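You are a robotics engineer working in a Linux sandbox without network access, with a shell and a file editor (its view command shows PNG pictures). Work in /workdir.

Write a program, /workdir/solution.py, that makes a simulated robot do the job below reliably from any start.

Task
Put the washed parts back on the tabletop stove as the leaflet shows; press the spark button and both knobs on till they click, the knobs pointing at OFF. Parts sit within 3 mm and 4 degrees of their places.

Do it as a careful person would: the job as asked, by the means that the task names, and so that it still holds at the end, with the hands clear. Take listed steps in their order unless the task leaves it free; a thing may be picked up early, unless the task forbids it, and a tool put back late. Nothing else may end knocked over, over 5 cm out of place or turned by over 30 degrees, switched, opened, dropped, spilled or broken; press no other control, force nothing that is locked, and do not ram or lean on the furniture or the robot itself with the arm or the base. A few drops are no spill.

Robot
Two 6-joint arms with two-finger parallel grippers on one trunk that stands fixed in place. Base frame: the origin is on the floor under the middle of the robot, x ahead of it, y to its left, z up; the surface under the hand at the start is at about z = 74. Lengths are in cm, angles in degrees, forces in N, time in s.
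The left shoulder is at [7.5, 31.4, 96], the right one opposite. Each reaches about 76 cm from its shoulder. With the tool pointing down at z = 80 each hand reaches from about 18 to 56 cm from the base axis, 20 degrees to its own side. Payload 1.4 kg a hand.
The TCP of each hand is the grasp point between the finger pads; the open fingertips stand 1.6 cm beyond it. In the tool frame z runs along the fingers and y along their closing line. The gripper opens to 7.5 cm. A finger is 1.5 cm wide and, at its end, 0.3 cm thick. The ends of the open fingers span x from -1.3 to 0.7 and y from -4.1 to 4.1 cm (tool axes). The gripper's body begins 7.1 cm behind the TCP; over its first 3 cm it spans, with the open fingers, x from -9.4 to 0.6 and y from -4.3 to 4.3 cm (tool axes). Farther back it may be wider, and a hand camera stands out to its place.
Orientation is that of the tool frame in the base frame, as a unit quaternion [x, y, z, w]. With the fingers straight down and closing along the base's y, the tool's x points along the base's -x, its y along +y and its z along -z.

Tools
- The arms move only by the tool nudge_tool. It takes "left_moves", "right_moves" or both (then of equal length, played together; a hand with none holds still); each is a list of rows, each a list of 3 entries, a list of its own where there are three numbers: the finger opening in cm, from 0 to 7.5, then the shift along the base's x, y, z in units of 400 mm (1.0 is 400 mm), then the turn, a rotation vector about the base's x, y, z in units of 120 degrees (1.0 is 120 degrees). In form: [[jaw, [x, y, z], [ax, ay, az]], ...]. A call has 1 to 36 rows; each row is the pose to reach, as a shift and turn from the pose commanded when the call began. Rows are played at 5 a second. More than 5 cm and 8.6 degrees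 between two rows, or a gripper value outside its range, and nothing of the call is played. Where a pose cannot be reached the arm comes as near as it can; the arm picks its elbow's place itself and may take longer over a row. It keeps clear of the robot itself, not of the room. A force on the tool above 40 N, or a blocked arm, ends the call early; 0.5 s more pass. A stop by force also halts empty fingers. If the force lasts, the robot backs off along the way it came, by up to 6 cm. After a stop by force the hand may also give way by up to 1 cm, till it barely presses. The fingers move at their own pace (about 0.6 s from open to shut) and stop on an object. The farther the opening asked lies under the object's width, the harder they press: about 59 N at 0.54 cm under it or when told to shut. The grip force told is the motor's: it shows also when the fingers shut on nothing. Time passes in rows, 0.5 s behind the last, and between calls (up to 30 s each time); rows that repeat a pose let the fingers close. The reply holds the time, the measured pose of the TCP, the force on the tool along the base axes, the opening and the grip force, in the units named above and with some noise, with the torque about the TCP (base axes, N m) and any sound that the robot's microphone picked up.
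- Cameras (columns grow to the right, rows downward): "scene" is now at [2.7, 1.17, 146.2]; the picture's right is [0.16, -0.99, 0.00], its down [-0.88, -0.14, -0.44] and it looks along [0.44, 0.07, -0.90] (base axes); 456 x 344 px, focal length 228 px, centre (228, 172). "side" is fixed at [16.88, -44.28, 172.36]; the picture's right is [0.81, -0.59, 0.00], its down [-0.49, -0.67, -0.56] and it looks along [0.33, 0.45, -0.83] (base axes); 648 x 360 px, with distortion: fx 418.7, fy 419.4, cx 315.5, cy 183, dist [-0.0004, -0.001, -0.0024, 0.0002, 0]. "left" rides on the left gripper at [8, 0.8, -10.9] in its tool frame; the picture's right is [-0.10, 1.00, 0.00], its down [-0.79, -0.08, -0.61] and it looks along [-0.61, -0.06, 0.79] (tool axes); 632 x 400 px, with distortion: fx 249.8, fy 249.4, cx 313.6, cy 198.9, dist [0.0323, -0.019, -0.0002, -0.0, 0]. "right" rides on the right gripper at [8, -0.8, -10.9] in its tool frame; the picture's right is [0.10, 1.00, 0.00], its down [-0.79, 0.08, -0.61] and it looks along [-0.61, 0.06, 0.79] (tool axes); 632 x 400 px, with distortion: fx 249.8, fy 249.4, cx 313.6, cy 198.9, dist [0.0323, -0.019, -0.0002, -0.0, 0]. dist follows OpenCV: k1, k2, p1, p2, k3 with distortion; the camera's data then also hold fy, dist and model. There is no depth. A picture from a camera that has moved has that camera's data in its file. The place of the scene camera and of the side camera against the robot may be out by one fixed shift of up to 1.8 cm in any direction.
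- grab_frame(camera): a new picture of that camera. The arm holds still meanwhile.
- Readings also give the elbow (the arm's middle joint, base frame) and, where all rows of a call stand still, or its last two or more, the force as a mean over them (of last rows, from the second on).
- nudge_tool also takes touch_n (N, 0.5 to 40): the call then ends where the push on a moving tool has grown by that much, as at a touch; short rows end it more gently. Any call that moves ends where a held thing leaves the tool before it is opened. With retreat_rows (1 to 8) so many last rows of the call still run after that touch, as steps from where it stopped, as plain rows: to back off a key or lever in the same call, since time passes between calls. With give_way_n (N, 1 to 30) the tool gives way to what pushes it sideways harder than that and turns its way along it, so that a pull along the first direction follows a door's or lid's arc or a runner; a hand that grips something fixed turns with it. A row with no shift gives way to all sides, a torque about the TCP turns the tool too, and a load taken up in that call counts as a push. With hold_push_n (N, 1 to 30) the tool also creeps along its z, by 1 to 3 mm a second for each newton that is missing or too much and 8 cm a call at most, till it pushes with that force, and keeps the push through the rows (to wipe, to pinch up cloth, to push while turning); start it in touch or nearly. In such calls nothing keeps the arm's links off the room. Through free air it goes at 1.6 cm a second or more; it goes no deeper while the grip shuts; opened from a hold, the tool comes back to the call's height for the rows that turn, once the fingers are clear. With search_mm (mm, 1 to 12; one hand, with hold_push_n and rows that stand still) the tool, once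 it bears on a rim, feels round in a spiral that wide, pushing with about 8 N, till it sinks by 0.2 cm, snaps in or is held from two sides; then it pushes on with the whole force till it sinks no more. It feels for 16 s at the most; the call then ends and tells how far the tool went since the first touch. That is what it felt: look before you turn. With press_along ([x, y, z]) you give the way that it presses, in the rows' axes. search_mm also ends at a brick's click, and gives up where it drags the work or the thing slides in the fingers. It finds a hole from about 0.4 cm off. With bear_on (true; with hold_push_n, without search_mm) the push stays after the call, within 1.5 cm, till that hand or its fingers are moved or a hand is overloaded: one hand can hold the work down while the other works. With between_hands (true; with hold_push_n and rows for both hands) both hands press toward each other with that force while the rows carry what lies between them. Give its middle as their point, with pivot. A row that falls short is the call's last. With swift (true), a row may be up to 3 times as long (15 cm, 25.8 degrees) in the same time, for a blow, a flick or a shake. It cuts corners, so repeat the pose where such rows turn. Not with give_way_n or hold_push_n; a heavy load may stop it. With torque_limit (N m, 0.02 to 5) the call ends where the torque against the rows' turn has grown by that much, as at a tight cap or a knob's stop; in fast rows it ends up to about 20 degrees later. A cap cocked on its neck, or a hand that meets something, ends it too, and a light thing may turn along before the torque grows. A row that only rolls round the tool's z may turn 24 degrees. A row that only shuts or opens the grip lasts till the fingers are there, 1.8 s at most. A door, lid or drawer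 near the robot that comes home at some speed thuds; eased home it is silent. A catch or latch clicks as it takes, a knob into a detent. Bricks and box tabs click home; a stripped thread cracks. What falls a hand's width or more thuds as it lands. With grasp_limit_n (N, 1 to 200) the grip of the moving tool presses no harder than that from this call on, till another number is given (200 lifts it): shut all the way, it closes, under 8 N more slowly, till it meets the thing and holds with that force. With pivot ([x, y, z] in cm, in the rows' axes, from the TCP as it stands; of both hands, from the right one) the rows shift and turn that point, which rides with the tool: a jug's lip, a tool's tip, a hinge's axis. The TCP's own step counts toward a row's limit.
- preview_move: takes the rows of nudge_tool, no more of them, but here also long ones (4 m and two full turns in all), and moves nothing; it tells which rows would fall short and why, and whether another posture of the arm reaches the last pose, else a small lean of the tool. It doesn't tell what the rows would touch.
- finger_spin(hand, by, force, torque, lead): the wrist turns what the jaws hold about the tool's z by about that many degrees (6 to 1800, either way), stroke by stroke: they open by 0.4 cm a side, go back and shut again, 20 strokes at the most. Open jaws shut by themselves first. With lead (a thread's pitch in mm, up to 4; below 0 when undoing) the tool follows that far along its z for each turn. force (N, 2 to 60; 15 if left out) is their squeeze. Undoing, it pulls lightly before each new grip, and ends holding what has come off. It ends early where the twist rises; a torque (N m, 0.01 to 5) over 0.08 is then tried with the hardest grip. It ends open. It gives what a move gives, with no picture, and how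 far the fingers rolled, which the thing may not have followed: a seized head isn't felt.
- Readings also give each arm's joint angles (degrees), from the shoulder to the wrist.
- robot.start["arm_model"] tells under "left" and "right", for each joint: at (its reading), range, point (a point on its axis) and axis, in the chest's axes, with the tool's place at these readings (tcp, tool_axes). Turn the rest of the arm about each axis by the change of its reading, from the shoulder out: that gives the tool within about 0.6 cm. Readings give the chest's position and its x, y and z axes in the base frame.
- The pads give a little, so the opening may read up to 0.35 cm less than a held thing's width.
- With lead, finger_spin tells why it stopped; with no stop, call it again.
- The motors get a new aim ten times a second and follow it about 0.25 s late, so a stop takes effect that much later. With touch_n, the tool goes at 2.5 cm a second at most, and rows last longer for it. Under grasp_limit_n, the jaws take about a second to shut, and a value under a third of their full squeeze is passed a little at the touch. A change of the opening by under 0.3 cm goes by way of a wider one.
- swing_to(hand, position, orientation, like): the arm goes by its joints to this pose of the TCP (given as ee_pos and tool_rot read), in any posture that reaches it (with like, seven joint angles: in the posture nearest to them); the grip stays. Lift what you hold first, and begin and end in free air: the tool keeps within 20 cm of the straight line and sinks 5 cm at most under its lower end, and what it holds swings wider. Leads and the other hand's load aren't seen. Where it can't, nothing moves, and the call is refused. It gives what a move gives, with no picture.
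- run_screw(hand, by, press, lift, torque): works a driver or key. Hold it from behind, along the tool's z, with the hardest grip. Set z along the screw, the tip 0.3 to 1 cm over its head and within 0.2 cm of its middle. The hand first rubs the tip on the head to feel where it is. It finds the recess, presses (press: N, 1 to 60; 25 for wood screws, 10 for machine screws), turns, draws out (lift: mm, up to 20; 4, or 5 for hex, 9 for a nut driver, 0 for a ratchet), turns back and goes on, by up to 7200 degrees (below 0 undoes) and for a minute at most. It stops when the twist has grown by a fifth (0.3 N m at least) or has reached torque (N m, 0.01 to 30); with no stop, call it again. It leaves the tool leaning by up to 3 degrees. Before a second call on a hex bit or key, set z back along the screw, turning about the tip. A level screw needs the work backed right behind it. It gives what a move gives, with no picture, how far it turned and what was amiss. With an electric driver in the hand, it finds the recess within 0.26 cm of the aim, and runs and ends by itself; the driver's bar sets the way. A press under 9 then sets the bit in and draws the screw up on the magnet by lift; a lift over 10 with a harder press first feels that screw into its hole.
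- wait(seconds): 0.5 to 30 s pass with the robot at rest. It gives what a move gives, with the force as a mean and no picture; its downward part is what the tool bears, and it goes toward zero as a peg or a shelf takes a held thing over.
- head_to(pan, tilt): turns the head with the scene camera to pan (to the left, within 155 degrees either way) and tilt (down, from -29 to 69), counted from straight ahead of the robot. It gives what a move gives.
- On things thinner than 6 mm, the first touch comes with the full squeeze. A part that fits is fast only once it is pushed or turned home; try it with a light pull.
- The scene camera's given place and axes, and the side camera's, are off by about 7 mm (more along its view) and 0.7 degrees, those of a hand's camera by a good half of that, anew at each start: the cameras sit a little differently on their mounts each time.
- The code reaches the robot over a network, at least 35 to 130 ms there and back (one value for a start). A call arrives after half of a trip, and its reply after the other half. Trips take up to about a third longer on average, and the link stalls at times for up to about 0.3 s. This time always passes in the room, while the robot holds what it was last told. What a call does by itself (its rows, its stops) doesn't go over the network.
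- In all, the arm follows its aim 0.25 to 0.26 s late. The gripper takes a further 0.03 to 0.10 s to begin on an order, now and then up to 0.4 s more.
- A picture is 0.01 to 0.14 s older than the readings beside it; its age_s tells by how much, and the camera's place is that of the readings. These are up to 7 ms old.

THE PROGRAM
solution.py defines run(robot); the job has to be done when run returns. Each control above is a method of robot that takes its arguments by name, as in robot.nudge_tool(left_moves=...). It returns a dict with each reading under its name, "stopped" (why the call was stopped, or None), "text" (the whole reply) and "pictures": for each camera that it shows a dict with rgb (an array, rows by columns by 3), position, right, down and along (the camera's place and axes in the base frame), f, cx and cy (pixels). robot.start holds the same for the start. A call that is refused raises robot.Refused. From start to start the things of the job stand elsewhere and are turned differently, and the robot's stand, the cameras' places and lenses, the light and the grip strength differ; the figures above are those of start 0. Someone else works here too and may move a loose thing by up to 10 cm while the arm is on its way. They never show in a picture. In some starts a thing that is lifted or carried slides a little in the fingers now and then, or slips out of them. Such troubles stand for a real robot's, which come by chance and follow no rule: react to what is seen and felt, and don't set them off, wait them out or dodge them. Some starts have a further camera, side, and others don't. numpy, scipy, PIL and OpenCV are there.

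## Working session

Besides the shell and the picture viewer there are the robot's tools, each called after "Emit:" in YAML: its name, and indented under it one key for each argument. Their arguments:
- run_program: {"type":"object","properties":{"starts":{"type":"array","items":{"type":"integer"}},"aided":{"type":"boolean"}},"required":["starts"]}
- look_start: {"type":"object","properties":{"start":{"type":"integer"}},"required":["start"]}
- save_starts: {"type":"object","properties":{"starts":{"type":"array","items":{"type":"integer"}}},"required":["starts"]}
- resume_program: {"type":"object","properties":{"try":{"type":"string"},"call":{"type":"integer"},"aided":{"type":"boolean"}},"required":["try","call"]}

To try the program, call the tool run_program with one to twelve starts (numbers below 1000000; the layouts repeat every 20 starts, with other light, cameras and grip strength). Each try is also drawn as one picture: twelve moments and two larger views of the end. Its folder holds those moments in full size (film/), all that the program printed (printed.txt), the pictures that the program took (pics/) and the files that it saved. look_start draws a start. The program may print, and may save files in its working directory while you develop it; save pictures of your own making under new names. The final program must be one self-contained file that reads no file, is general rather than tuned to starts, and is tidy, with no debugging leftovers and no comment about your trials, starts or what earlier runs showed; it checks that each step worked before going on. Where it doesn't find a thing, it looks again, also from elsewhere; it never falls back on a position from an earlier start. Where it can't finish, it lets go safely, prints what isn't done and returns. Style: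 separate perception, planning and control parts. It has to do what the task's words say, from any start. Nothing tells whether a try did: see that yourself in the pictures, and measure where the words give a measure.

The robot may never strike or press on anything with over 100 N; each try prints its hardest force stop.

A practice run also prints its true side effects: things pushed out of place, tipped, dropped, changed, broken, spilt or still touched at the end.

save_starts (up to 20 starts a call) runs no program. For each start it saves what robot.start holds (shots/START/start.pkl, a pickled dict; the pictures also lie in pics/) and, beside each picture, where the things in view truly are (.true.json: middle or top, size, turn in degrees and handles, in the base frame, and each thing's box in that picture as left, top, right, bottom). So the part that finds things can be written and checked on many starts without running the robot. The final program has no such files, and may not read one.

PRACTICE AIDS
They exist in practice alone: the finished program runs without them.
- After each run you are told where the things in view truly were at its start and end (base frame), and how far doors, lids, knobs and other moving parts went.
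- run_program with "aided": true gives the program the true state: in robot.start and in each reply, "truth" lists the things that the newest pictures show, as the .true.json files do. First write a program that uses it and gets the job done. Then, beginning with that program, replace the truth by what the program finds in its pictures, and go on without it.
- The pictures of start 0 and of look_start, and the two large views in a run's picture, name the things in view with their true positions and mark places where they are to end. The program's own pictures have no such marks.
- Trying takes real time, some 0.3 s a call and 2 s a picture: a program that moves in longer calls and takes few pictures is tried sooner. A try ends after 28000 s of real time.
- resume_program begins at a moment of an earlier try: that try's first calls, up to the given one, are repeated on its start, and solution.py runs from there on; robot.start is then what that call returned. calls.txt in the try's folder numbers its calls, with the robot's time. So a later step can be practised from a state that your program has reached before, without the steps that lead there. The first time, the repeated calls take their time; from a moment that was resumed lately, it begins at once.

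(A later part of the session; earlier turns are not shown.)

```bash
cd /workdir && cat src/a_geometry.py src/b_shapes.py src/c_models.py
```

```text
"""Reassemble the tabletop stove in the order of its leaflet.

Lengths are in cm, angles in degrees unless a name says otherwise. A pose is a 4 x 4 matrix.
"""
from dataclasses import dataclass, field

import cv2
import numpy as np
from scipy.spatial import ConvexHull
from scipy.spatial.transform import Rotation

# ======================================================================================
# Geometry
# ======================================================================================

UP = np.array([0.0, 0.0, 1.0])


def pose(rotation=None, position=(0.0, 0.0, 0.0)):
    T = np.eye(4)
    if rotation is not None:
        T[:3, :3] = rotation
    T[:3, 3] = position
    return T


def turn(axis, degrees):
    """Rotation matrix about x (0), y (1) or z (2)."""
    c, s = np.cos(np.radians(degrees)), np.sin(np.radians(degrees))
    i, j = (axis + 1) % 3, (axis + 2) % 3
    R = np.eye(3)
    R[i, i], R[i, j], R[j, i], R[j, j] = c, -s, s, c
    return R


def upright(x, y, z, yaw=0.0):
    return pose(turn(2, yaw), (x, y, z))


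def shifted(T, offset):
    return pose(T[:3, :3], T[:3, 3] + offset)


def inverse(T):
    return pose(T[:3, :3].T, -T[:3, :3].T @ T[:3, 3])


def carry(T, points):
    return np.asarray(points, float) @ T[:3, :3].T + T[:3, 3]


def from_rotvec(radians):
    return cv2.Rodrigues(np.asarray(radians, float))[0]


def to_rotvec(R):
    return Rotation.from_matrix(R).as_rotvec()


def displaced(T, step):
    """T turned about its own origin (radians, outer axes) and then shifted."""
    return pose(from_rotvec(step[:3]) @ T[:3, :3], T[:3, 3] + step[3:])


def displacement(T, origin):
    """The step that takes `origin` to T; the inverse of displaced()."""
    return np.r_[to_rotvec(T[:3, :3] @ origin[:3, :3].T), T[:3, 3] - origin[:3, 3]]


def unit(v):
    return v / np.maximum(np.linalg.norm(v, axis=-1, keepdims=True), 1e-9)


def wrap(degrees, period=360.0):
    return (degrees + period / 2) % period - period / 2


def yaw_of(T):
    return np.degrees(np.arctan2(T[1, 0] - T[0, 1], T[0, 0] + T[1, 1]))


def lean_of(T):
    return np.degrees(np.arccos(np.clip(T[2, 2], -1, 1)))


def gap_between(a, b):
    """Horizontal distance between the origins of two poses."""
    return float(np.hypot(*(a[:2, 3] - b[:2, 3])))


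def spread(turn_deg, shift_cm):
    """Standard deviations of a pose: about x, y, z, then along x, y, z."""
    return np.r_[np.radians(np.broadcast_to(turn_deg, 3)), np.broadcast_to(shift_cm, 3)]


# ======================================================================================
# Shapes: solids with the edges that a camera sees on them
# ======================================================================================

class Drum:
    """An upright cylinder, with a bore or without."""

    def __init__(self, radius, z0, z1, bore=0.0, at=(0.0, 0.0)):
        self.radius, self.z0, self.z1, self.bore, self.at = radius, z0, z1, bore, np.array(at)

    def blocks(self, points, eye):
        """For each point, whether the solid stands between it and the eye."""
        ray = eye - points
        rise = np.where(np.abs(ray[:, 2]) < 1e-9, 1e-9, ray[:, 2])
        ta, tb = (self.z0 - points[:, 2]) / rise, (self.z1 - points[:, 2]) / rise
        t0, t1 = np.maximum(np.minimum(ta, tb), 0), np.minimum(np.maximum(ta, tb), 1)
        start, flat = points[:, :2] - self.at, ray[:, :2]
        nearest = np.clip(-(start * flat).sum(1) / np.maximum((flat * flat).sum(1), 1e-9), t0, t1)
        r0, r1, least = (np.hypot(*(start + t[:, None] * flat).T) for t in (t0, t1, nearest))
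        return (t0 < t1) & (least < self.radius) & (np.maximum(r0, r1) > self.bore)

    def distance(self, points):
        """Signed distance of points from the solid."""
        r = np.hypot(*(points[:, :2] - self.at).T)
        across = np.maximum(r - self.radius, self.bore - r) if self.bore else r - self.radius
        along = np.maximum(self.z0 - points[:, 2], points[:, 2] - self.z1)
        return np.maximum(across, along)


class Block:
    """The convex hull of some corners."""

    def __init__(self, corners, grow=0.0):
        self.planes = np.unique(ConvexHull(corners).equations.round(6), axis=0) - [0, 0, 0, grow]

    def blocks(self, points, eye):
        a = points @ self.planes[:, :3].T + self.planes[:, 3]
        b = self.planes[:, :3] @ eye + self.planes[:, 3]
        t = a / np.where(np.abs(a - b) < 1e-9, 1e-9, a - b)
        enter = np.where(a > 0, np.where(b > 0, 2.0, t), 0.0).max(1)
        leave = np.where((a <= 0) & (b > 0), t, 1.0).min(1)
        return enter < leave

    def distance(self, points):
        return (points @ self.planes[:, :3].T + self.planes[:, 3]).max(1)


class Shape:
    """Sample points on the edges of a body, and the solids that hide things behind it.

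    An edge lies between two faces and may be rounded. `tone` says how the body compares with
    its background along its outline: darker (-1), lighter (1) or either (0).
    """

    SKIN = 0.03

    def __init__(self, tone=0, spacing=0.25):
        self.tone, self.spacing = tone, spacing
        self.solids, self.marks = [], []
        self.edges = np.zeros((0, 18))

    def _add(self, centre, tangent, face0, face1, rounding, length, side=0, weight=1.0, tone=None,
             crease=1.0):
        n = len(centre)
        vectors = [np.broadcast_to(v, (n, 3)) for v in (centre, tangent, face0, face1)]
        numbers = [rounding, side, weight, self.tone if tone is None else tone, length / n, crease]
        self.edges = np.vstack([self.edges, np.hstack(vectors + [np.tile(numbers, (n, 1))])])
        return self

    def rim(self, radius, z, facing0, facing1, rounding=0.0, at=(0.0, 0.0), **look):
        """A circular edge; its faces look outward (0), up (90), inward (180) or down (-90)."""
        n = int(np.clip(2 * np.pi * radius / self.spacing, 16, 96))
        a = np.linspace(0, 2 * np.pi, n, endpoint=False) + 0.01
        out = np.c_[np.cos(a), np.sin(a), np.zeros(n)]
        f0, f1 = (np.cos(f) * out + np.sin(f) * UP for f in np.radians([facing0, facing1]))
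        inset = rounding * (f0 + f1) / (1 + (f0 * f1).sum(1, keepdims=True))
        return self._add(radius * out + [*at, z] - inset, np.cross(UP, out), f0, f1, rounding,
                         2 * np.pi * radius, **look)

    def line(self, start, end, face0, face1, rounding=0.0, spacing=None, **look):
        start, end, f0, f1 = (np.array(v, float) for v in (start, end, face0, face1))
        length = np.linalg.norm(end - start)
        n = int(max(2, length / (spacing or self.spacing)))
        centre = start + np.outer((np.arange(n) + 0.5) / n, end - start)
        f0, f1 = unit(f0), unit(f1)
        return self._add(centre - rounding * (f0 + f1) / (1 + f0 @ f1), unit(end - start), f0, f1,
                         rounding, length, **look)

    def flanks(self, radius, z0, z1, at=(0.0, 0.0), **look):
        """The two outlines of a cylinder's wall."""
        n = int(max(2, (z1 - z0) / self.spacing))
        axis = np.array([[*at, z] for z in z0 + (z1 - z0) * (np.arange(n) + 0.5) / n])
        for side in (-1, 1):
            self._add(axis, UP, UP, UP, radius, z1 - z0, side, **look)
        return self

    def fill(self, radius, z0, z1, bore=0.0, rounding=0.0, at=(0.0, 0.0)):
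        skin = self.SKIN + 0.32 * rounding
        self.solids.append(Drum(radius - skin, z0 + self.SKIN, z1 - skin, bore and bore + skin, at))
        return self

    def drum(self, radius, z0, z1, bore=0.0, rounding=0.0, at=(0.0, 0.0), foot=1.0, **look):
        """A cylinder or tube; `foot` weighs its lower edge."""
        self.rim(radius, z1, 0, 90, rounding, at, **look)
        self.flanks(radius, z0 + rounding, z1 - rounding, at, **look)
        if foot:
            self.rim(radius, z0, -90, 0, 0.0, at, **{**look, 'weight': foot})
        if bore:
            self.rim(bore, z1, 90, 180, 0.0, at, **look)
        return self.fill(radius, z0, z1, bore, rounding, at)

    def prism(self, outline, thickness, frame, rounding=0.0, **look):
        """A convex outline (x, z; anticlockwise) drawn out along y, then placed by `frame`."""
        outline = np.array(outline, float)
        along = np.roll(outline, -1, 0) - outline
        faces = np.c_[along[:, 1], np.zeros(len(outline)), -along[:, 0]] @ frame[:3, :3].T
        sides = [carry(frame, np.insert(outline, 1, s * thickness / 2, 1)) for s in (-1, 1)]
        for i in range(len(outline)):
            self.line(sides[0][i], sides[1][i], faces[i - 1], faces[i], rounding, **look)
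            for s, corners in zip((-1, 1), sides):
                self.line(corners[i - 1], corners[i], faces[i - 1], s * frame[:3, 1], rounding,
                          **look)
        self.solids.append(Block(np.vstack(sides), -self.SKIN - 0.35 * rounding))
        return self

    def blocks(self, points, eye):
        hidden = np.zeros(len(points), bool)
        for solid in self.solids:
            hidden |= solid.blocks(points, eye)
        return hidden

    def distance(self, points):
        return np.min([solid.distance(points) for solid in self.solids], 0)

    def facing(self, eye):
        """The edges that face an eye at this place in the shape's frame."""
        e = self.edges
        centre, tangent, face0, face1 = e[:, 0:3], e[:, 3:6], e[:, 6:9], e[:, 9:12]
        rounding, side, weight, tone, length, crease = e[:, 12:].T
        sight = unit(eye - centre)
        seen0, seen1 = (face0 * sight).sum(1) > 0, (face1 * sight).sum(1) > 0
        outline = (seen0 != seen1) | (side != 0)
        middle, grazing = unit(face0 + face1), unit(np.cross(tangent, sight))
        grazing *= np.where(side != 0, side, np.sign((grazing * middle).sum(1)))[:, None]
        points = centre + rounding[:, None] * np.where(outline[:, None], grazing, middle)
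        weight = weight * np.where(outline, 1.0, crease)
        keep = np.flatnonzero((outline | (seen0 & seen1)) & (weight > 0))
        keep = keep[~self.blocks(points[keep], eye)]
        return Edges(points[keep], tangent[keep], grazing[keep], weight[keep],
                     (tone * outline)[keep], length[keep], keep)


@dataclass
class Edges:
    """Edge points of one shape as seen from one place, in the shape's frame."""
    points: np.ndarray
    tangent: np.ndarray
    outward: np.ndarray
    weight: np.ndarray
    tone: np.ndarray
    length: np.ndarray
    index: np.ndarray

    def only(self, keep):
        return Edges(*(values[keep] for values in vars(self).values()))


# ======================================================================================
# Models of the gripper, the stove and its parts
# ======================================================================================

def gripper_shape(hand, opening):
    """The fingers' outline and the solids of the whole gripper, in the tool's frame."""
    shape = Shape(tone=-1, spacing=0.3)
    plate_side = 1 if hand == 'left' else -1
    for side in (1, -1):
        def at(*corners):
            return np.array(corners) * [1, side, 1] + [0, side * opening / 2, 0]

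        tip, knee, root, pad, heel, back, top = at(
            (0.61, 0.278, 1.6), (0.64, 0.744, -1.13), (0.65, 2.12, -4.4), (0.61, 0.01, 1.6),
            (-0.47, 0.01, 1.62), (-1.73, 0.01, 0.19), (-4.96, 0.226, -3.38))
        inner, front = [0, -side, 0], [1, 0, 0]
        shape.line(tip, knee, front, [-1, side, 0]).line(knee, root, front, [-1, side, 0])
        shape.line(pad, tip, front, UP, spacing=0.1).line(pad, heel, inner, UP, spacing=0.2)
        shape.line(heel, back, inner, [-1, 0, 1]).line(back, top, inner, [-1, 0, 1])
        waist = [(0.64, 0.0, -1.13), (0.64, 0.75, -1.13), (-2.93, 0.08, -1.13), (-2.93, 0.75, -1.13)]
        end = [(0.61, 0.0, 1.6), (0.61, 0.28, 1.6), (-0.47, 0.0, 1.62), (-0.47, 0.28, 1.62),
               (-1.73, 0.0, 0.19), (-1.73, 0.5, 0.19)]
        base = [(0.66, 2.55, -5.3), (0.66, 2.6, -7.2), (0.66, 0.1, -7.2), (-8.4, 0.45, -7.2),
                (-8.4, 2.6, -7.2), (-6.7, 2.55, -5.3)]
        shape.solids += [Block(at(*end, *waist), 0.08), Block(at(*waist, *base), 0.12)]
        if side == plate_side:
            shape.solids.append(Block(at(*box((-9.4, 0.7), (-3.4, 2.8), (-8.4, -6.2)))))
    shape.solids.append(Block(box((-9.4, 0.7), (-4.5, 4.5), (-18.0, -7.0))))
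    return shape


def box(xs, ys, zs):
    return [(x, y, z) for x in xs for y in ys for z in zs]


def finger_outline(hand, opening):
    shape = gripper_shape(hand, opening)
    shape.solids = []
    return shape
```

```bash
cd /workdir && cat src/d_vision.py
```

```text
# ======================================================================================
# Perception: pictures, and fitting shapes to their edges
# ======================================================================================

class View:
    """A picture with its lens, the camera's best known pose and what hides things in it."""

    def __init__(self, picture):
        self.rgb = picture['rgb'].astype(np.float32)
        self.height, self.width = self.rgb.shape[:2]
        self.focal = np.array([picture['f'], picture.get('fy', picture['f'])])
        self.centre = np.array([picture['cx'], picture['cy']]) - PIXEL_ORIGIN
        self.distortion = np.array(picture.get('dist', np.zeros(5)), float)
        axes = np.c_[picture['right'], picture['down'], picture['along']]
        self.stated = pose(Rotation.from_matrix(axes).as_matrix(), picture['position'])
        self.camera = self.stated
        self.screens = []    # (shape, pose in the camera's frame): the gripper

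    def pixels(self, points):
        """Pixels of points given in the camera's frame."""
        xy = points[..., :2] / np.maximum(points[..., 2:], 0.5)
        k1, k2, p1, p2, _ = self.distortion
        x, y = xy[..., 0], xy[..., 1]
        r2 = np.minimum(x * x + y * y, 2.6)
        gain = 1 + r2 * (k1 + k2 * r2)
        bent = np.stack([x * gain + 2 * p1 * x * y + p2 * (r2 + 2 * x * x),
                         y * gain + 2 * p2 * x * y + p1 * (r2 + 2 * y * y)], -1)
        return bent * self.focal + self.centre

    def project(self, points):
        return self.pixels(carry(inverse(self.camera), points))

    def inside(self, pixels, border=3):
        return ((pixels > border) & (pixels < [self.width - 1 - border, self.height - 1 - border])).all(-1)

    def sample(self, pixels, image=None):
        maps = pixels.astype(np.float32).reshape(len(pixels), -1, 2)
        values = cv2.remap(self.rgb if image is None else image, maps, None, cv2.INTER_CUBIC,
                           borderMode=cv2.BORDER_REPLICATE)
        return values.reshape(pixels.shape[:-1] + (-1,))

    def open_to(self, points, others=()):
        """Which points (camera frame) are in the picture and hidden by nothing."""
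        free = self.inside(self.pixels(points)) & (points[:, 2] > 1)
        for shape, T in [*self.screens, *others]:
            if free.any():
                back = inverse(T)
                free[free] = ~shape.blocks(carry(back, points[free]), back[:3, 3])
        return free

    def edges_of(self, shape, T, others=()):
        """Visible edges of a shape at pose T in the camera's frame."""
        edges = shape.facing(inverse(T)[:3, 3])
        return edges.only(self.open_to(carry(T, edges.points), others))

    def trace(self, edges, T):
        """Pixels of edge points, outward normals there, and pixels of edge for each point."""
        points = carry(T, edges.points)
        pixels = self.pixels(points)
        along = (self.pixels(points + 0.01 * edges.tangent @ T[:3, :3].T) - pixels) / 0.01
        out = self.pixels(points + 0.01 * edges.outward @ T[:3, :3].T) - pixels
        normal = unit(along)[:, ::-1] * [1, -1]
        normal *= np.where((normal * out).sum(1) < 0, -1, 1)[:, None]
        return pixels, normal, np.linalg.norm(along, axis=1) * edges.length

    def contrast(self, pixels, normal, tone, offsets):
        """Edge strength at evenly spaced offsets along the normals: absolute and relative."""
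        step = offsets[1] - offsets[0]
        half = max(1, round(0.7 / step))
        wide = np.r_[offsets[0] + step * np.arange(-half, 0), offsets,
                     offsets[-1] + step * np.arange(1, half + 1)]
        line = pixels[:, None] + wide[:, None] * normal[:, None]
        aside = 1.2 * (normal[:, ::-1] * [1, -1])[:, None]
        colour = (self.sample(line) + self.sample(line + aside) + self.sample(line - aside)) / 3
        change = (colour[:, 2 * half:] - colour[:, :-2 * half]) / (2 * half * step)
        grey = change.mean(2)
        strength = np.sqrt(grey ** 2 + 2 * ((change - grey[..., None]) ** 2).sum(2))
        strength *= np.where(grey * tone[:, None] > 0, 0.25, 1.0)
        return strength, strength / (colour[:, half:-half].mean(2) + 30)

    def match(self, pixels, normal, tone, reach):
        """Offset of the picture's edge from each point along its normal, and its clarity."""
        step = 0.5 if reach < 5 else 1.0
        offsets = np.arange(-reach - step, reach + 1.5 * step, step)
        strength, relative = self.contrast(pixels, normal, tone, offsets)
        before, here, after = strength[:, :-2], strength[:, 1:-1], strength[:, 2:]
        clarity = np.where((here >= before) & (here > after), clearness(relative[:, 1:-1]), 0)
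        merit = clarity * here ** 0.3 * np.exp(-0.7 * (offsets[1:-1] / reach) ** 2)
        at = np.arange(len(pixels)), merit.argmax(1)
        bend = np.minimum(before[at] - 2 * here[at] + after[at], -1e-6)
        fine = np.clip(0.5 * (before[at] - after[at]) / bend, -0.5, 0.5)
        return offsets[1:-1][at[1]] + step * fine, clarity[at]

    def find_mark(self, T, mark, others=()):
        """The middle of a printed mark (x, y, half sizes) on the plane z = 0 of frame T."""
        x, y, half_x, half_y = mark
        xs, ys = np.meshgrid(x + np.linspace(-half_x, half_x, 24), y + np.linspace(-half_y, half_y, 56),
                             indexing='ij')
        grid = carry(T, np.stack([xs, ys, np.zeros_like(xs)], -1))
        if not self.open_to(grid[[0, 12, -1]][:, [0, 14, 28, 42, -1]].reshape(-1, 3), others).all():
            return None
        patch = self.sample(self.pixels(grid))[..., 1]
        paper = np.linspace(patch[:2].mean(0), patch[-2:].mean(0), 24)
        ink = np.clip(1 - patch / (paper + 1), 0, 1)
        if ink.max() < 0.12 or ink[:, [0, -1]].max() > 0.35 * ink.max():
            return None
        ink = np.clip(ink - 0.1 * ink.max(), 0, None)
        return self.pixels((grid * ink[..., None]).sum((0, 1)) / ink.sum())


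PIXEL_ORIGIN = 0.0


def clearness(relative):
    """From 0 for grain to 1 for a plain edge."""
    return relative ** 2 / (relative ** 2 + 0.03 ** 2)


@dataclass
class Fit:
    pose: np.ndarray          # of the shape, in the base frame
    covariance: np.ndarray    # of that pose, as for displaced()
    information: np.ndarray   # what the picture alone tells about it
    support: float            # share of the visible edges that the picture bears out
    seen: float               # pixels of visible edge


def fit_pose(view, bodies, guess, sigma, reaches=(6, 4, 2.5, 2, 2), others=(), start=None):
    """Fit rigidly joined bodies [(shape, pose in the joint frame)] to the picture.

    `guess` is the expected pose of the joint frame, `sigma` its spread (or covariance), and
    `others` are further (shape, pose) in the base frame that may stand in the way.
    """
    prior = np.linalg.inv(sigma) if np.ndim(sigma) == 2 else np.diag(np.asarray(sigma) ** -2.0)
    to_camera = inverse(view.camera)
    screens = [(shape, to_camera @ T) for shape, T in others]
    T = guess if start is None else start
    information, support, seen = np.zeros((6, 6)), 0.0, 0.0
    for reach in reaches:
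        rows = measure_edges(view, bodies, to_camera @ T, screens, reach)
        if rows is None:
            return Fit(T, np.linalg.inv(prior), np.zeros((6, 6)), 0.0, 0.0)
        points, normal, target, weight, clarity = rows
        for _ in range(3):
            world = carry(T, points)
            pixels = view.project(world)
            miss = ((target - pixels) * normal).sum(1)
            slope = np.stack([((view.project(world + 0.01 * axis) - pixels) * normal).sum(1) / 0.01
                              for axis in np.eye(3)], 1)
            J = np.c_[np.cross(world - T[:3, 3], slope), slope]
            inlier = 1 / (1 + (miss / max(0.6, 0.35 * reach)) ** 2) ** 2
            w = weight * clarity * inlier / 0.5 ** 2
            information = J.T @ (J * w[:, None])
            T = displaced(T, np.linalg.solve(information + prior,
                                             J.T @ (w * miss) - prior @ displacement(T, guess)))
        seen = 8 * weight.sum()
        support = (weight * clarity / (1 + (miss / 1.2) ** 4)).sum() / weight.sum()
    return Fit(T, np.linalg.inv(information + prior), information, float(support), float(seen))


def measure_edges(view, bodies, T, screens, reach):
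    """Where the picture shows the bodies' edges and marks; T and screens in the camera's frame."""
    placed = [(shape, T @ local) for shape, local in bodies]
    rows = []
    for i, (shape, local) in enumerate(bodies):
        others = placed[:i] + placed[i + 1:] + screens
        edges = view.edges_of(shape, placed[i][1], others)
        if len(edges.points):
            pixels, normal, extent = view.trace(edges, placed[i][1])
            offset, clarity = view.match(pixels, normal, edges.tone, reach)
            rows.append((carry(local, edges.points), normal, pixels + offset[:, None] * normal,
                         edges.weight * np.minimum(extent / 8, 1), clarity))
        for mark in shape.marks if reach < 5 else ():
            found = view.find_mark(placed[i][1], mark, others)
            if found is not None:
                rows.append((carry(local, [[*mark[:2], 0]] * 2), np.eye(2), np.array([found] * 2),
                             np.full(2, 3.0), np.ones(2)))
    return [np.concatenate(column) for column in zip(*rows)] if rows else None
```

```bash
cd /workdir && cat dev/base.py dev/ld.py dev/ba.py dev/s1.py dev/mont.py
```

```text
import numpy as np, cv2, pickle, time
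from scipy.spatial.transform import Rotation as Rot

def rz(a):
    c,s=np.cos(np.radians(a)),np.sin(np.radians(a)); return np.array([[c,-s,0],[s,c,0],[0,0,1.]])
def ry(a):
    c,s=np.cos(np.radians(a)),np.sin(np.radians(a)); return np.array([[c,0,s],[0,1,0],[-s,0,c]])
def rx(a):
    c,s=np.cos(np.radians(a)),np.sin(np.radians(a)); return np.array([[1,0,0],[0,c,-s],[0,s,c]])
DOWN=np.diag([-1.,1,-1])
def tool_rot(yaw,tilt=0,roll=0):
    # tilt>0: fingers point outward (camera goes low)
    return rz(yaw)@ry(-tilt)@rx(roll)@DOWN
SH={'left':np.array([6,30.,96]),'right':np.array([6,-30.,96])}
LO=np.array([-148,-88,2,-88,2,-118.]);HI=np.array([148,118,175,88,178,118.])
def ik(hand,p,R):
    W=np.asarray(p)-16.63*R[:,2]-4.4*R[:,0]-SH[hand]
    h=np.arctan2(W[1],W[0]); r=np.hypot(W[0],W[1])
    L=rz(-np.degrees(h))@R
    z=L[:,2]; n=np.hypot(z[0],z[2]); u=np.array([z[0],z[2]])/n
    q5=90+np.degrees(np.arcsin(z[1]))
    pitch=np.degrees(np.arctan2(u[0],u[1]))%360
    j5=np.array([-u[1],0,u[0]])
    x0=-j5; y0=np.cross(z,x0)
    q6=np.degrees(np.arctan2(L[:,0]@y0,L[:,0]@x0))
    a=np.array([r-2,W[2]])-7.4*u; d=np.hypot(*a)
    l1,l2=26.4,np.hypot(6,24.5)
    c=(d*d-l1*l1-l2*l2)/(2*l1*l2)
    if c>1: return None,l1+l2-d
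    e=np.arccos(max(c,-1))
    q2=np.degrees(np.arctan2(a[0],a[1])-np.arctan2(l2*np.sin(e),l1+l2*np.cos(e)))
    q3=np.degrees(e+np.arctan2(6,24.5))
    q4=pitch-q2-q3
    return np.array([np.degrees(h),q2,q3,q4,q5,q6]),l1+l2-d
def ok(hand,p,R,m=0,dm=0):
    q,s=ik(hand,p,R)
    return q is not None and s>dm and (q>LO+m).all() and (q<HI-m).all()

class X:
    def __init__(s,robot):
        s.r=robot; s.last=robot.start; s.log=[]; s.jaw={h:float(min(7.5,robot.start[h+'_grip_width'])) for h in('left','right')}
        s.rec('start',robot.start,{})
    def rec(s,tag,rep,kw):
        d={k:v for k,v in rep.items()}
        d['tag']=tag; d['kw']=kw
        if 'left_ee_pos' in rep: s.last=rep
        d['pictures']={c:{k:(cv2.imencode('.png',v)[1] if k=='rgb' else v) for k,v in p.items()} for c,p in (rep.get('pictures') or {}).items()}
        s.log.append(d); return rep
    def pose(s,h):
        return np.array(s.last[h+'_ee_pos']),Rot.from_quat(s.last[h+'_tool_rot']).as_matrix()
    def rel(s,h,dp,rv=(0,0,0),jaw=None,step=4.,hold=0,tag='rel',**kw):
        if jaw is not None: s.jaw[h]=jaw
        dp=np.array(dp,float);rv=np.array(rv,float)
        n=int(max(1,np.ceil(np.linalg.norm(dp)/step),np.ceil(np.linalg.norm(rv)/8)))
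        rows=[[s.jaw[h],(dp*k/n/40).tolist(),(rv*k/n/120).tolist()] for k in list(range(1,n+1))+[n]*hold]
        return s.rec(tag,s.r.nudge_tool(**{h+'_moves':rows},**kw),dict(kw,h=h,dp=dp,rv=rv,n=n))
    def go(s,h,p,R,tag='go',**kw):
        p0,R0=s.pose(h)
        if not ok(h,p,R): print('not reachable',h,p,ik(h,p,R))
        r=s.rel(h,np.array(p)-p0,Rot.from_matrix(R@R0.T).as_rotvec(degrees=True),tag=tag,**kw)
        p1,R1=s.pose(h)
        print(tag,h,np.round(p,1),'err',np.round(p1-p,2),np.round(Rot.from_matrix(R1@R.T).as_rotvec(degrees=True),1),r['stopped'],list(r['pictures']))
        return r
    def pic(s,c,tag='pic'):
        return s.rec(tag,s.r.grab_frame(camera=c),{})
    def save(s,name='log.pkl'):
        pickle.dump(s.log,open(name,'wb'))
import pickle,cv2,numpy as np,glob
def load(run):
    L=pickle.load(open(glob.glob(f'/workdir/runs/{run}/log.pkl')[0],'rb'))
    for d in L:
        for c,p in d['pictures'].items(): p['rgb']=cv2.imdecode(p['rgb'],1)
    return L
"""development only: bundle adjustment of model dimensions from edges"""
import sys,os; sys.path.insert(0,'/workdir/dev')
from ld import *; from mont import mont
import glob
for f in sorted(glob.glob('/workdir/src/*.py')):
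    exec(compile(open(f).read(),f,'exec'))
np.set_printoptions(precision=3,suppress=True,linewidth=170)
def draw(view,items,scale=2,others=(),flip=True,crop=None,gamma=.7,color=(255,0,255)):
    im=cv2.resize((255*(view.rgb[...,::-1]/255)**gamma).astype('u1'),None,fx=scale,fy=scale,interpolation=cv2.INTER_CUBIC)
    C=inverse(view.camera); pl=[(s,C@T) for s,T in items]; oth=[(s,C@T) for s,T in others]
    for i,(s,T) in enumerate(pl):
        e=view.edges_of(s,T,pl[:i]+pl[i+1:]+oth)
        for u in view.pixels(carry(T,e.points)):
            cv2.circle(im,tuple(np.round(((u+.5)*scale-.5)*8).astype(int)),6 if scale>1.5 else 3,color,-1,cv2.LINE_AA,3)
        for m in s.marks:
            u=view.pixels(carry(T,[*m[:2],0])); cv2.circle(im,tuple(np.round(((u+.5)*scale-.5)*8).astype(int)),12,(0,255,0),-1,cv2.LINE_AA,3)
    if crop is not None:
        u=view.project(crop[0]); x,y=(u*scale).astype(int); h=int(crop[1]*scale)
        im=cv2.copyMakeBorder(im,h+2000,h+2000,h+2000,h+2000,0)[y+2000:y+2000+2*h,x+2000:x+2000+2*h]
    return im[::-1,::-1].copy() if flip else im

def bundle(make,params,free,obs,iters=(3,2,2,1.5,1.5),psig=.3,verbose=True):
    """make(params,o)->Shape; obs: dicts with view, T (shape pose in base), guess, sigma"""
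    params=dict(params); p0=dict(params)
    for reach in iters:
        H=np.eye(len(free))/psig**2; g=np.array([(p0[k]-params[k]) for k in free])/psig**2; grp={};tot=[];cache={}
        for o in obs:
            key=o.get('key')
            if key not in cache: cache[key]=(make(params,o),[make({**params,k:params[k]+1e-4},o) for k in free])
            s,ds=cache[key]
            v=o['view'];T=o['T'];Tc=inverse(v.camera)@T
            oth=[(a,inverse(v.camera)@b) for a,b in o.get('others',())]
            e=v.edges_of(s,Tc,oth)
            if len(e.points)<10: continue
            px,n,ext=v.trace(e,Tc); off,cl=v.match(px,n,e.tone,reach)
            P=e.points; w=e.weight*np.minimum(ext/8,1)*cl
            dP=[]
            for d in ds:
                if len(d.edges)!=len(s.edges): dP.append(0*P);continue
                d0=d.solids; d.solids=[]; f=d.facing(inverse(Tc)[:3,3]); d.solids=d0
                full=np.full((len(d.edges),3),np.nan); full[f.index]=f.points
                x=np.nan_to_num((full[e.index]-P)/1e-4); x[np.abs(x).max(1)>30]=0; dP.append(x)
            for j,m in enumerate(s.marks):
                fm=v.find_mark(Tc,m,oth+[(s,Tc)][:0])
                if fm is None: continue
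                q=np.array([[*m[:2],0]]*2); P=np.r_[P,q]; n=np.r_[n,np.eye(2)]; off=np.r_[off,fm-v.pixels(carry(Tc,q[0]))]; w=np.r_[w,3,3]
                dP=[np.r_[x,(np.array([[*d.marks[j][:2],0]]*2)-q)/1e-4] for x,d in zip(dP,ds)]
            W=carry(T,P); px=v.project(W)
            sl=np.stack([((v.project(W+.01*a)-px)*n).sum(1)/.01 for a in np.eye(3)],1)
            J=np.c_[np.cross(W-T[:3,3],sl),sl]; G=np.stack([(x@T[:3,:3].T*sl).sum(1) for x in dP],1)
            w0=w.copy(); w=w/(1+(off/max(.6,.35*reach))**2)**2/.25
            pr=np.diag(o['sigma']**-2.); gk=o.get('group',id(o))
            if gk not in grp: grp[gk]=[pr.copy(),-pr@displacement(T,o['guess']),0]
            grp[gk][0]+=J.T@(J*w[:,None]); grp[gk][1]+=J.T@(w*off); grp[gk][2]=grp[gk][2]+J.T@(G*w[:,None])
            H+=G.T@(G*w[:,None]); g+=G.T@(w*off)
            tot.append(off[cl.size and w0>.1]); o['med']=np.median(np.abs(off[w0>.05])) if (w0>.05).any() else 9
        for A,a,B in grp.values(): Ai=np.linalg.inv(A); H-=B.T@Ai@B; g-=B.T@Ai@a
        d=np.linalg.solve(H,g)
        for k,x in zip(free,d): params[k]+=x
        for o in obs:
            b=grp.get(o.get('group',id(o)))
            if b: o['T']=displaced(o['T'],np.linalg.solve(b[0],b[1]-b[2]@d))
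        if verbose: print('reach',reach,'median',np.median(np.abs(np.concatenate(tot))).round(3))
    sd=np.sqrt(np.diag(np.linalg.inv(H)))
    print(', '.join(f'{k}={params[k]:.3f}' for k in free)); print(' sd',sd)
    return params
exec(open('/workdir/dev/ba.py').read())
MOUNT={'left':pose(from_rotvec(np.radians([-28.46,-31.37,91.76])),[8.0,.78,-11.06]),'right':pose(from_rotvec(np.radians([-30.57,-27.73,81.07])),[8.05,-.8,-10.81])}
SP=dict(hx=13,hy=19,rb=.5,bx=4.2,by=9.75,sr=3.0,sh=.7,srd=.12,jL=1.0,jS=.7,jh=2.0,jt=.15,jz=.35,kx=-8.8,ky=9.75,kr=.4,kh=1.1,kt=.13,kz=.25,
  xo=-5.17,xt=-6.26,xh=-8.83,yh=3.43,xl=-11.9,xs=-11.38,yo=0,yt=0,yl=0,ys=0,px=-8.8)
def peg(s,r,z0,z1,t,tz,at):
    s.flanks(r,z0,z1-tz,at).rim(r,z0,-90,0,at=at)
    a=np.degrees(np.arctan2(t,tz))
    s.rim(r,z1-tz,0,a,at=at,crease=0).rim(r-t,z1,a,90,at=at,crease=0).fill(r,z0,z1-tz,at=at).fill(r-t,z0,z1,at=at)
def stove(P,o=None):
    s=Shape(tone=-1)
    for sg in(1,-1):
        s.line([sg*P['hx'],-P['hy']+1,0],[sg*P['hx'],P['hy']-1,0],UP,[sg,0,0],P['rb'],1.0,tone=1,crease=0)
        s.line([-P['hx']+1,sg*P['hy'],0],[P['hx']-1,sg*P['hy'],0],UP,[0,sg,0],P['rb'],1.0,tone=1,crease=0)
        at=(P['bx'],sg*P['by'])
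        s.drum(P['sr'],0,P['sh'],rounding=P['srd'],at=at,crease=0)
        peg(s,P['jL' if sg>0 else 'jS'],P['sh'],P['jh'],P['jt'],P['jz'],at)
        y=sg*P['ky']
        peg(s,P['kr'],0,P['kh'],P['kt'],P['kz'],(P['kx'],y))
        s.marks+=[(P['xo'],y+P['yo'],.72,1.9),(P['xt'],y+P['yt'],.6,.9),(P['xh'],y+P['yh'],.9,1.2),(P['xl'],y+P['yl'],.7,1.4)]
    peg(s,P['kr'],0,P['kh'],P['kt'],P['kz'],(P['px'],0))
    s.marks.append((P['xs'],P['ys'],.8,2.5))
    return s
def calib(p,hand,w):
    v=View(p);v.camera=MOUNT[hand]; s=finger_outline(hand,w)
    T=fit_pose(v,[(s,np.eye(4))],np.eye(4),spread(.3,.4),(20,14,10,7,4,3,2)).pose
    return inverse(T)@MOUNT[hand]
def coarse(v,s,T,R=30):
    Tc=inverse(v.camera)@T; e=v.edges_of(s,Tc); px,n,ext=v.trace(e,Tc)
    g=cv2.GaussianBlur(v.rgb.mean(2),(0,0),2); gx=cv2.Sobel(g,-1,1,0)/8/(g+30); gy=cv2.Sobel(g,-1,0,1)/8/(g+30)
    best=None
    for rz_ in np.radians(np.arange(-6,7,2)):
      for a in np.radians(np.arange(-8,8.1,.6)):
        bs=np.radians(np.arange(-8,8.1,.6))
        P=carry(Tc,e.points)
        Rs=np.array([from_rotvec([a,b,rz_]) for b in bs]); U=v.pixels(np.einsum('kij,nj->kni',Rs,P))
        val=(v.sample(U,gx)[...,0]*n[:,0]+v.sample(U,gy)[...,0]*n[:,1])*-e.tone
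        sc=(np.clip(val,0,.03)*ext*v.inside(U)).sum(1); k=sc.argmax()
        if best is None or sc[k]>best[0]: best=(sc[k],Rs[k])
    return v.camera@pose(best[1])@Tc
if __name__=='__main__':
  obs=[];S=stove(SP)
  for run,st in(('003_start2',[45,3,80]),('003_start7',[40,8,80])):
    L=load(run);mount={};corr={}
    for k,d in enumerate(L):
        if d['tag'] in('finger','view','small'):
            c=list(d['pictures'])[0];w=L[k-1][c+'_grip_width']
            if c not in mount: mount[c]=calib(d['pictures'][c],c,w)
            elif d['tag']=='finger': continue
            v=View(d['pictures'][c]); v.screens=[(gripper_shape(c,w),inverse(mount[c]))]
            tool=v.stated@inverse(MOUNT[c]); G=pose(None,st)
            v.camera=pose(corr.get(c,np.eye(3))@tool[:3,:3],tool[:3,3])@mount[c]
            T=coarse(v,S,G)
            f=fit_pose(v,[(S,np.eye(4))],T,spread(3,1.5),(14,10,7,4,3,2,2))
            true=G@inverse(f.pose)@v.camera@inverse(mount[c]); dd=displacement(true,tool)
            if c not in corr: corr[c]=from_rotvec(dd[:3])
            print(run,c,k,np.degrees(dd[:3]).round(2),dd[3:].round(2),round(f.support,2),round(f.seen))
            obs.append(dict(view=v,T=f.pose,guess=f.pose,sigma=spread(5,3),name=(run,c,k),tool=tool,mount=mount[c],G=G,q=L[k-1][c+'_joint angles'],support=f.support,tag=d['tag'],F=L[k-1][c+'_wrist_force']))
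  pickle.dump(obs,open('dev/sobs.pkl','wb'))
  mont([draw(o['view'],[(S,o['T'])],1.5) for o in obs[1:7]],2,'v/a.png')
import sys,cv2,numpy as np,glob,os
def mont(ims,cols,out,labels=None):
    h=max(i.shape[0] for i in ims);w=max(i.shape[1] for i in ims)
    rows=(len(ims)+cols-1)//cols
    M=np.zeros((rows*h,cols*w,3),np.uint8)
    for k,i in enumerate(ims):
        i=i.copy()
        if labels: cv2.putText(i,str(labels[k]),(3,14),0,.5,(0,255,255),1)
        M[k//cols*h:k//cols*h+i.shape[0],k%cols*w:k%cols*w+i.shape[1]]=i
    cv2.imwrite(out,M)
if __name__=='__main__':
    d=sys.argv[1];sc=float(sys.argv[2]);cols=int(sys.argv[3]);ims=[];lab=[]
    crop=eval(os.environ.get('CROP','None'))
    for n in sys.argv[4:]:
        f=glob.glob(f'{d}/pics/{int(n):03d}_*.png')[0]
        i=cv2.imread(f)
        if 'left' in f or 'right' in f: i=i[::-1,::-1]
        if crop: i=i[crop[1]:crop[3],crop[0]:crop[2]]
        ims.append(cv2.resize(i,None,fx=sc,fy=sc,interpolation=cv2.INTER_CUBIC));lab.append(n)
    mont(ims,cols,os.environ.get('OUT','v/a.png'),lab)
```

```bash
cd /workdir && ls runs/002_start0/pics | grep png | tr '\n' ' '; echo; cat dev/e1.py dev/e2.py; ls start0/pics; cat shots/0/pics/000_scene.true.json | head -c 3500
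```

```text
000_left.png 000_right.png 000_scene.png 000_side.png 005_left.png 007_left.png 009_left.png 011_left.png 014_left.png 016_left.png 018_left.png 020_left.png 023_left.png 025_left.png 027_left.png 029_left.png 032_left.png 034_left.png 036_left.png 039_left.png 044_right.png 046_right.png 048_right.png 050_right.png 054_right.png 056_right.png 058_right.png 061_right.png 064_right.png 065_scene.png 066_side.png 
def run(robot):
    x=X(robot)
    try:
        L,R='left','right'
        x.go(L,[45,35,100],tool_rot(0,20))
        x.go(L,[65,22,102],tool_rot(-8,55))
        x.go(L,[77,20,100],tool_rot(-8,70)); x.pic(L)
        x.go(L,[74,20,93],tool_rot(-8,65)); x.pic(L)
        x.go(L,[69,20,87],tool_rot(-8,50)); x.pic(L)
        x.go(L,[55,22,86],tool_rot(-8,25)); x.pic(L)
        x.go(L,[49,22.7,87],tool_rot(0,0)); x.pic(L)
        x.go(L,[40,22.7,85],tool_rot(0,0)); x.pic(L)
        x.go(L,[42,22.7,86],tool_rot(0,30)); x.pic(L)
        x.go(L,[38,13,88],tool_rot(0,0)); x.pic(L)
        x.go(L,[44,39,88],tool_rot(0,0)); x.pic(L)
        x.go(L,[38,38,81],tool_rot(0,0)); x.pic(L)
        x.go(L,[46,39,81],tool_rot(0,15)); x.pic(L)
        x.go(L,[55,39,81],tool_rot(0,15)); x.pic(L)
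        x.go(L,[62,39,81],tool_rot(0,30)); x.pic(L)
        x.go(L,[60,54,83],tool_rot(20,30)); x.pic(L)
        x.go(L,[43,54,87],tool_rot(20,0)); x.pic(L)
        x.go(L,[25,50,98],tool_rot(0,0)); x.pic(L)
        x.go(R,[45,-25,100],tool_rot(10,20))
        x.go(R,[62,-8,102],tool_rot(20,55))
        x.go(R,[73,-3,100],tool_rot(22,72)); x.pic(R)
        x.go(R,[72,-3,93],tool_rot(22,65)); x.pic(R)
        x.go(R,[67,-2,87],tool_rot(24,50)); x.pic(R)
        x.go(R,[52,3,87],tool_rot(30,25)); x.pic(R)
        x.go(R,[53,-20,87],tool_rot(10,20))
        x.go(R,[53,-22,81],tool_rot(10,20)); x.pic(R)
        x.go(R,[66,-13,82],tool_rot(15,35)); x.pic(R)
        x.go(R,[56,-36,82],tool_rot(0,20)); x.pic(R)
        x.go(R,[45,-33,88],tool_rot(0,10)); x.pic(R)
        x.go(R,[33,-18,88],tool_rot(0,0))
        x.go(R,[33,-18,81],tool_rot(0,0)); x.pic(R)
        x.pic('scene'); x.pic('side')
    finally:
        x.save()
def run(robot):
    x=X(robot)
    try:
        rng=np.random.default_rng(int(abs(robot.start['left_ee_pos'][0])*100))
        st=[t for t in robot.start['truth'] if t['name']=='tabletop stove'][0]['centre']
        park={'left':[25,48,100],'right':[25,-48,100]}
        for h in park: x.go(h,park[h],tool_rot(0))
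        x.pic('scene')
        for h in ('left','right'):
            sg=1 if h=='left' else -1
            yaw=np.degrees(np.arctan2(st[1]-30*sg,st[0]-6))
            x.go(h,[st[0]-8,st[1]+sg*8,95],tool_rot(yaw/2,10))
            x.go(h,[st[0]-8,st[1]+sg*4,87],tool_rot(yaw/2,0))
            for j in (7.5,5,2.5,0,7.5):
                x.rel(h,[0,0,0],jaw=j,hold=4); x.pic(h,'finger')
            n=0
            while n<22:
                p=np.array([st[0]+rng.uniform(-9,8),st[1]+rng.uniform(-14,14),rng.uniform(88,97)])
                yaw=np.degrees(np.arctan2(p[1]-30*sg,p[0]-6))
                R=tool_rot(yaw+rng.uniform(-1,1)*rng.choice([30,110]),rng.uniform(-15,25),rng.uniform(-5,5))
                if not ok(h,p,R,4,.6): continue
                p0,R0=x.pose(h)
                rv=Rot.from_matrix(R@R0.T).as_rotvec()
                if np.linalg.norm(rv)>2.4 or not all(ok(h,p0+(p-p0)*t,Rot.from_rotvec(rv*t).as_matrix()@R0,1,.1) for t in np.linspace(0,1,12)): continue
                x.go(h,p,R); x.pic(h,'view'); n+=1
                if n%6==0:
                    for d in ([0,.5,0],[0,-1,0],[0,0,-1],[0,0,1]):
                        x.rel(h,d); x.pic(h,'small')
            x.go(h,[st[0]-8,st[1]+sg*12,98],tool_rot(-20*sg,10))
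            x.go(h,park[h],tool_rot(0))
    finally:
        x.save()
000_left.json
000_left.png
000_right.json
000_right.png
000_scene.json
000_scene.png
000_side.json
000_side.png
{"time_s": 0.0, "things": [{"name": "tabletop stove", "centre": [43.8, 12.5, 78.3], "size": [38.0, 27.3, 8.7], "yaw": -90.0, "tilt": 0, "foot_top_z": [74.0, 82.7], "box": [148, 109, 274, 195]}, {"name": "drip pan", "centre": [55.5, 53.6, 75.3], "size": [14.6, 14.6, 1.4], "yaw": -92.0, "tilt": 0, "foot_top_z": [74.6, 76.0], "box": [97, 96, 137, 127]}, {"name": "pan support", "centre": [36.2, 54.3, 77.3], "size": [13.5, 13.5, 5.4], "yaw": -92.0, "tilt": 0, "foot_top_z": [74.6, 80.0], "box": [68, 132, 115, 171]}, {"name": "large burner head", "centre": [59.0, 38.8, 75.7], "size": [5.6, 5.6, 2.2], "yaw": -92.0, "tilt": 0, "foot_top_z": [74.6, 76.8], "box": [149, 103, 164, 116]}, {"name": "large flame ring", "centre": [51.5, -36.5, 75.1], "size": [5.8, 5.8, 1.3], "yaw": 146.0, "tilt": 10, "foot_top_z": [73.8, 76.4], "box": [347, 145, 364, 161]}, {"name": "large burner cap", "centre": [41.0, 39.4, 75.3], "size": [5.8, 5.8, 1.4], "yaw": -92.0, "tilt": 0, "foot_top_z": [74.6, 76.0], "box": [131, 140, 148, 155]}, {"name": "drip pan", "centre": [65.3, -30.0, 75.2], "size": [14.6, 14.6, 1.4], "yaw": -91.0, "tilt": 4, "foot_top_z": [74.0, 76.4], "box": [316, 105, 356, 136]}, {"name": "pan support", "centre": [34.8, -32.9, 77.3], "size": [13.5, 13.5, 5.4], "yaw": 81.0, "tilt": 0, "foot_top_z": [74.6, 80.0], "box": [326, 172, 373, 216]}, {"name": "small burner head", "centre": [64.4, -13.6, 75.5], "size": [4.3, 4.3, 2.2], "yaw": 126.0, "tilt": 13, "foot_top_z": [73.8, 77.3], "box": [286, 111, 298, 121]}, {"name": "small flame ring", "centre": [50.0, 39.1, 75.2], "size": [4.5, 4.5, 1.3], "yaw": -92.0, "tilt":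 0, "foot_top_z": [74.6, 75.9], "box": [142, 122, 155, 134]}, {"name": "small burner cap", "centre": [49.8, -26.1, 75.3], "size": [4.5, 4.5, 1.4], "yaw": -145.0, "tilt": 0, "foot_top_z": [74.6, 76.0], "box": [319, 147, 333, 158]}, {"name": "stove knob", "centre": [33.4, 36.7, 76.0], "size": [3.8, 3.8, 2.8], "yaw": 76.0, "tilt": 0, "foot_top_z": [74.6, 77.4], "box": [134, 160, 146, 173]}, {"name": "stove knob", "centre": [29.1, -17.6, 76.0], "size": [3.8, 3.8, 2.8], "yaw": -71.0, "tilt": 0, "foot_top_z": [74.6, 77.4], "box": [293, 197, 307, 211]}, {"name": "spark button", "centre": [49.2, -19.7, 75.6], "size": [2.2, 2.2, 2.0], "yaw": -35.0, "tilt": 0, "foot_top_z": [74.6, 76.6], "box": [304, 147, 312, 155]}, {"name": "teal draining board", "centre": [45.8, 48.2, 74.3], "size": [27.0, 35.0, 0.6], "yaw": -92.0, "tilt": 0, "foot_top_z": [74.0, 74.6], "box": [66, 95, 171, 184]}, {"name": "green draining board", "centre": [46.1, -22.2, 74.3], "size": [27.0, 35.0, 0.6], "yaw": -90.0, "tilt": 0, "foot_top_z": [74.0, 74.6], "box": [271, 118, 357, 214]}]}
```

View /workdir/start0/pics/000_side.png

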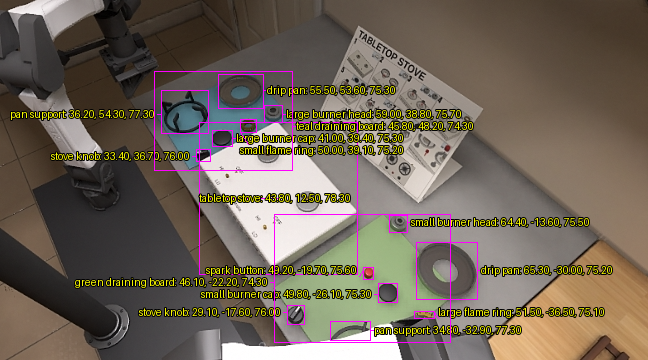

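```bash
cd /workdir && OUT=v/a.png python3 dev/mont.py runs/002_start0 1.3 2 7 9 14 16 18 20 && OUT=v/b.png python3 dev/mont.py runs/002_start0 1.3 2 23 25 27 29 32 34 && OUT=v/c.png python3 dev/mont.py runs/002_start0 1.3 2 36 54 56 58 61 64
```

```text
(no output)
```

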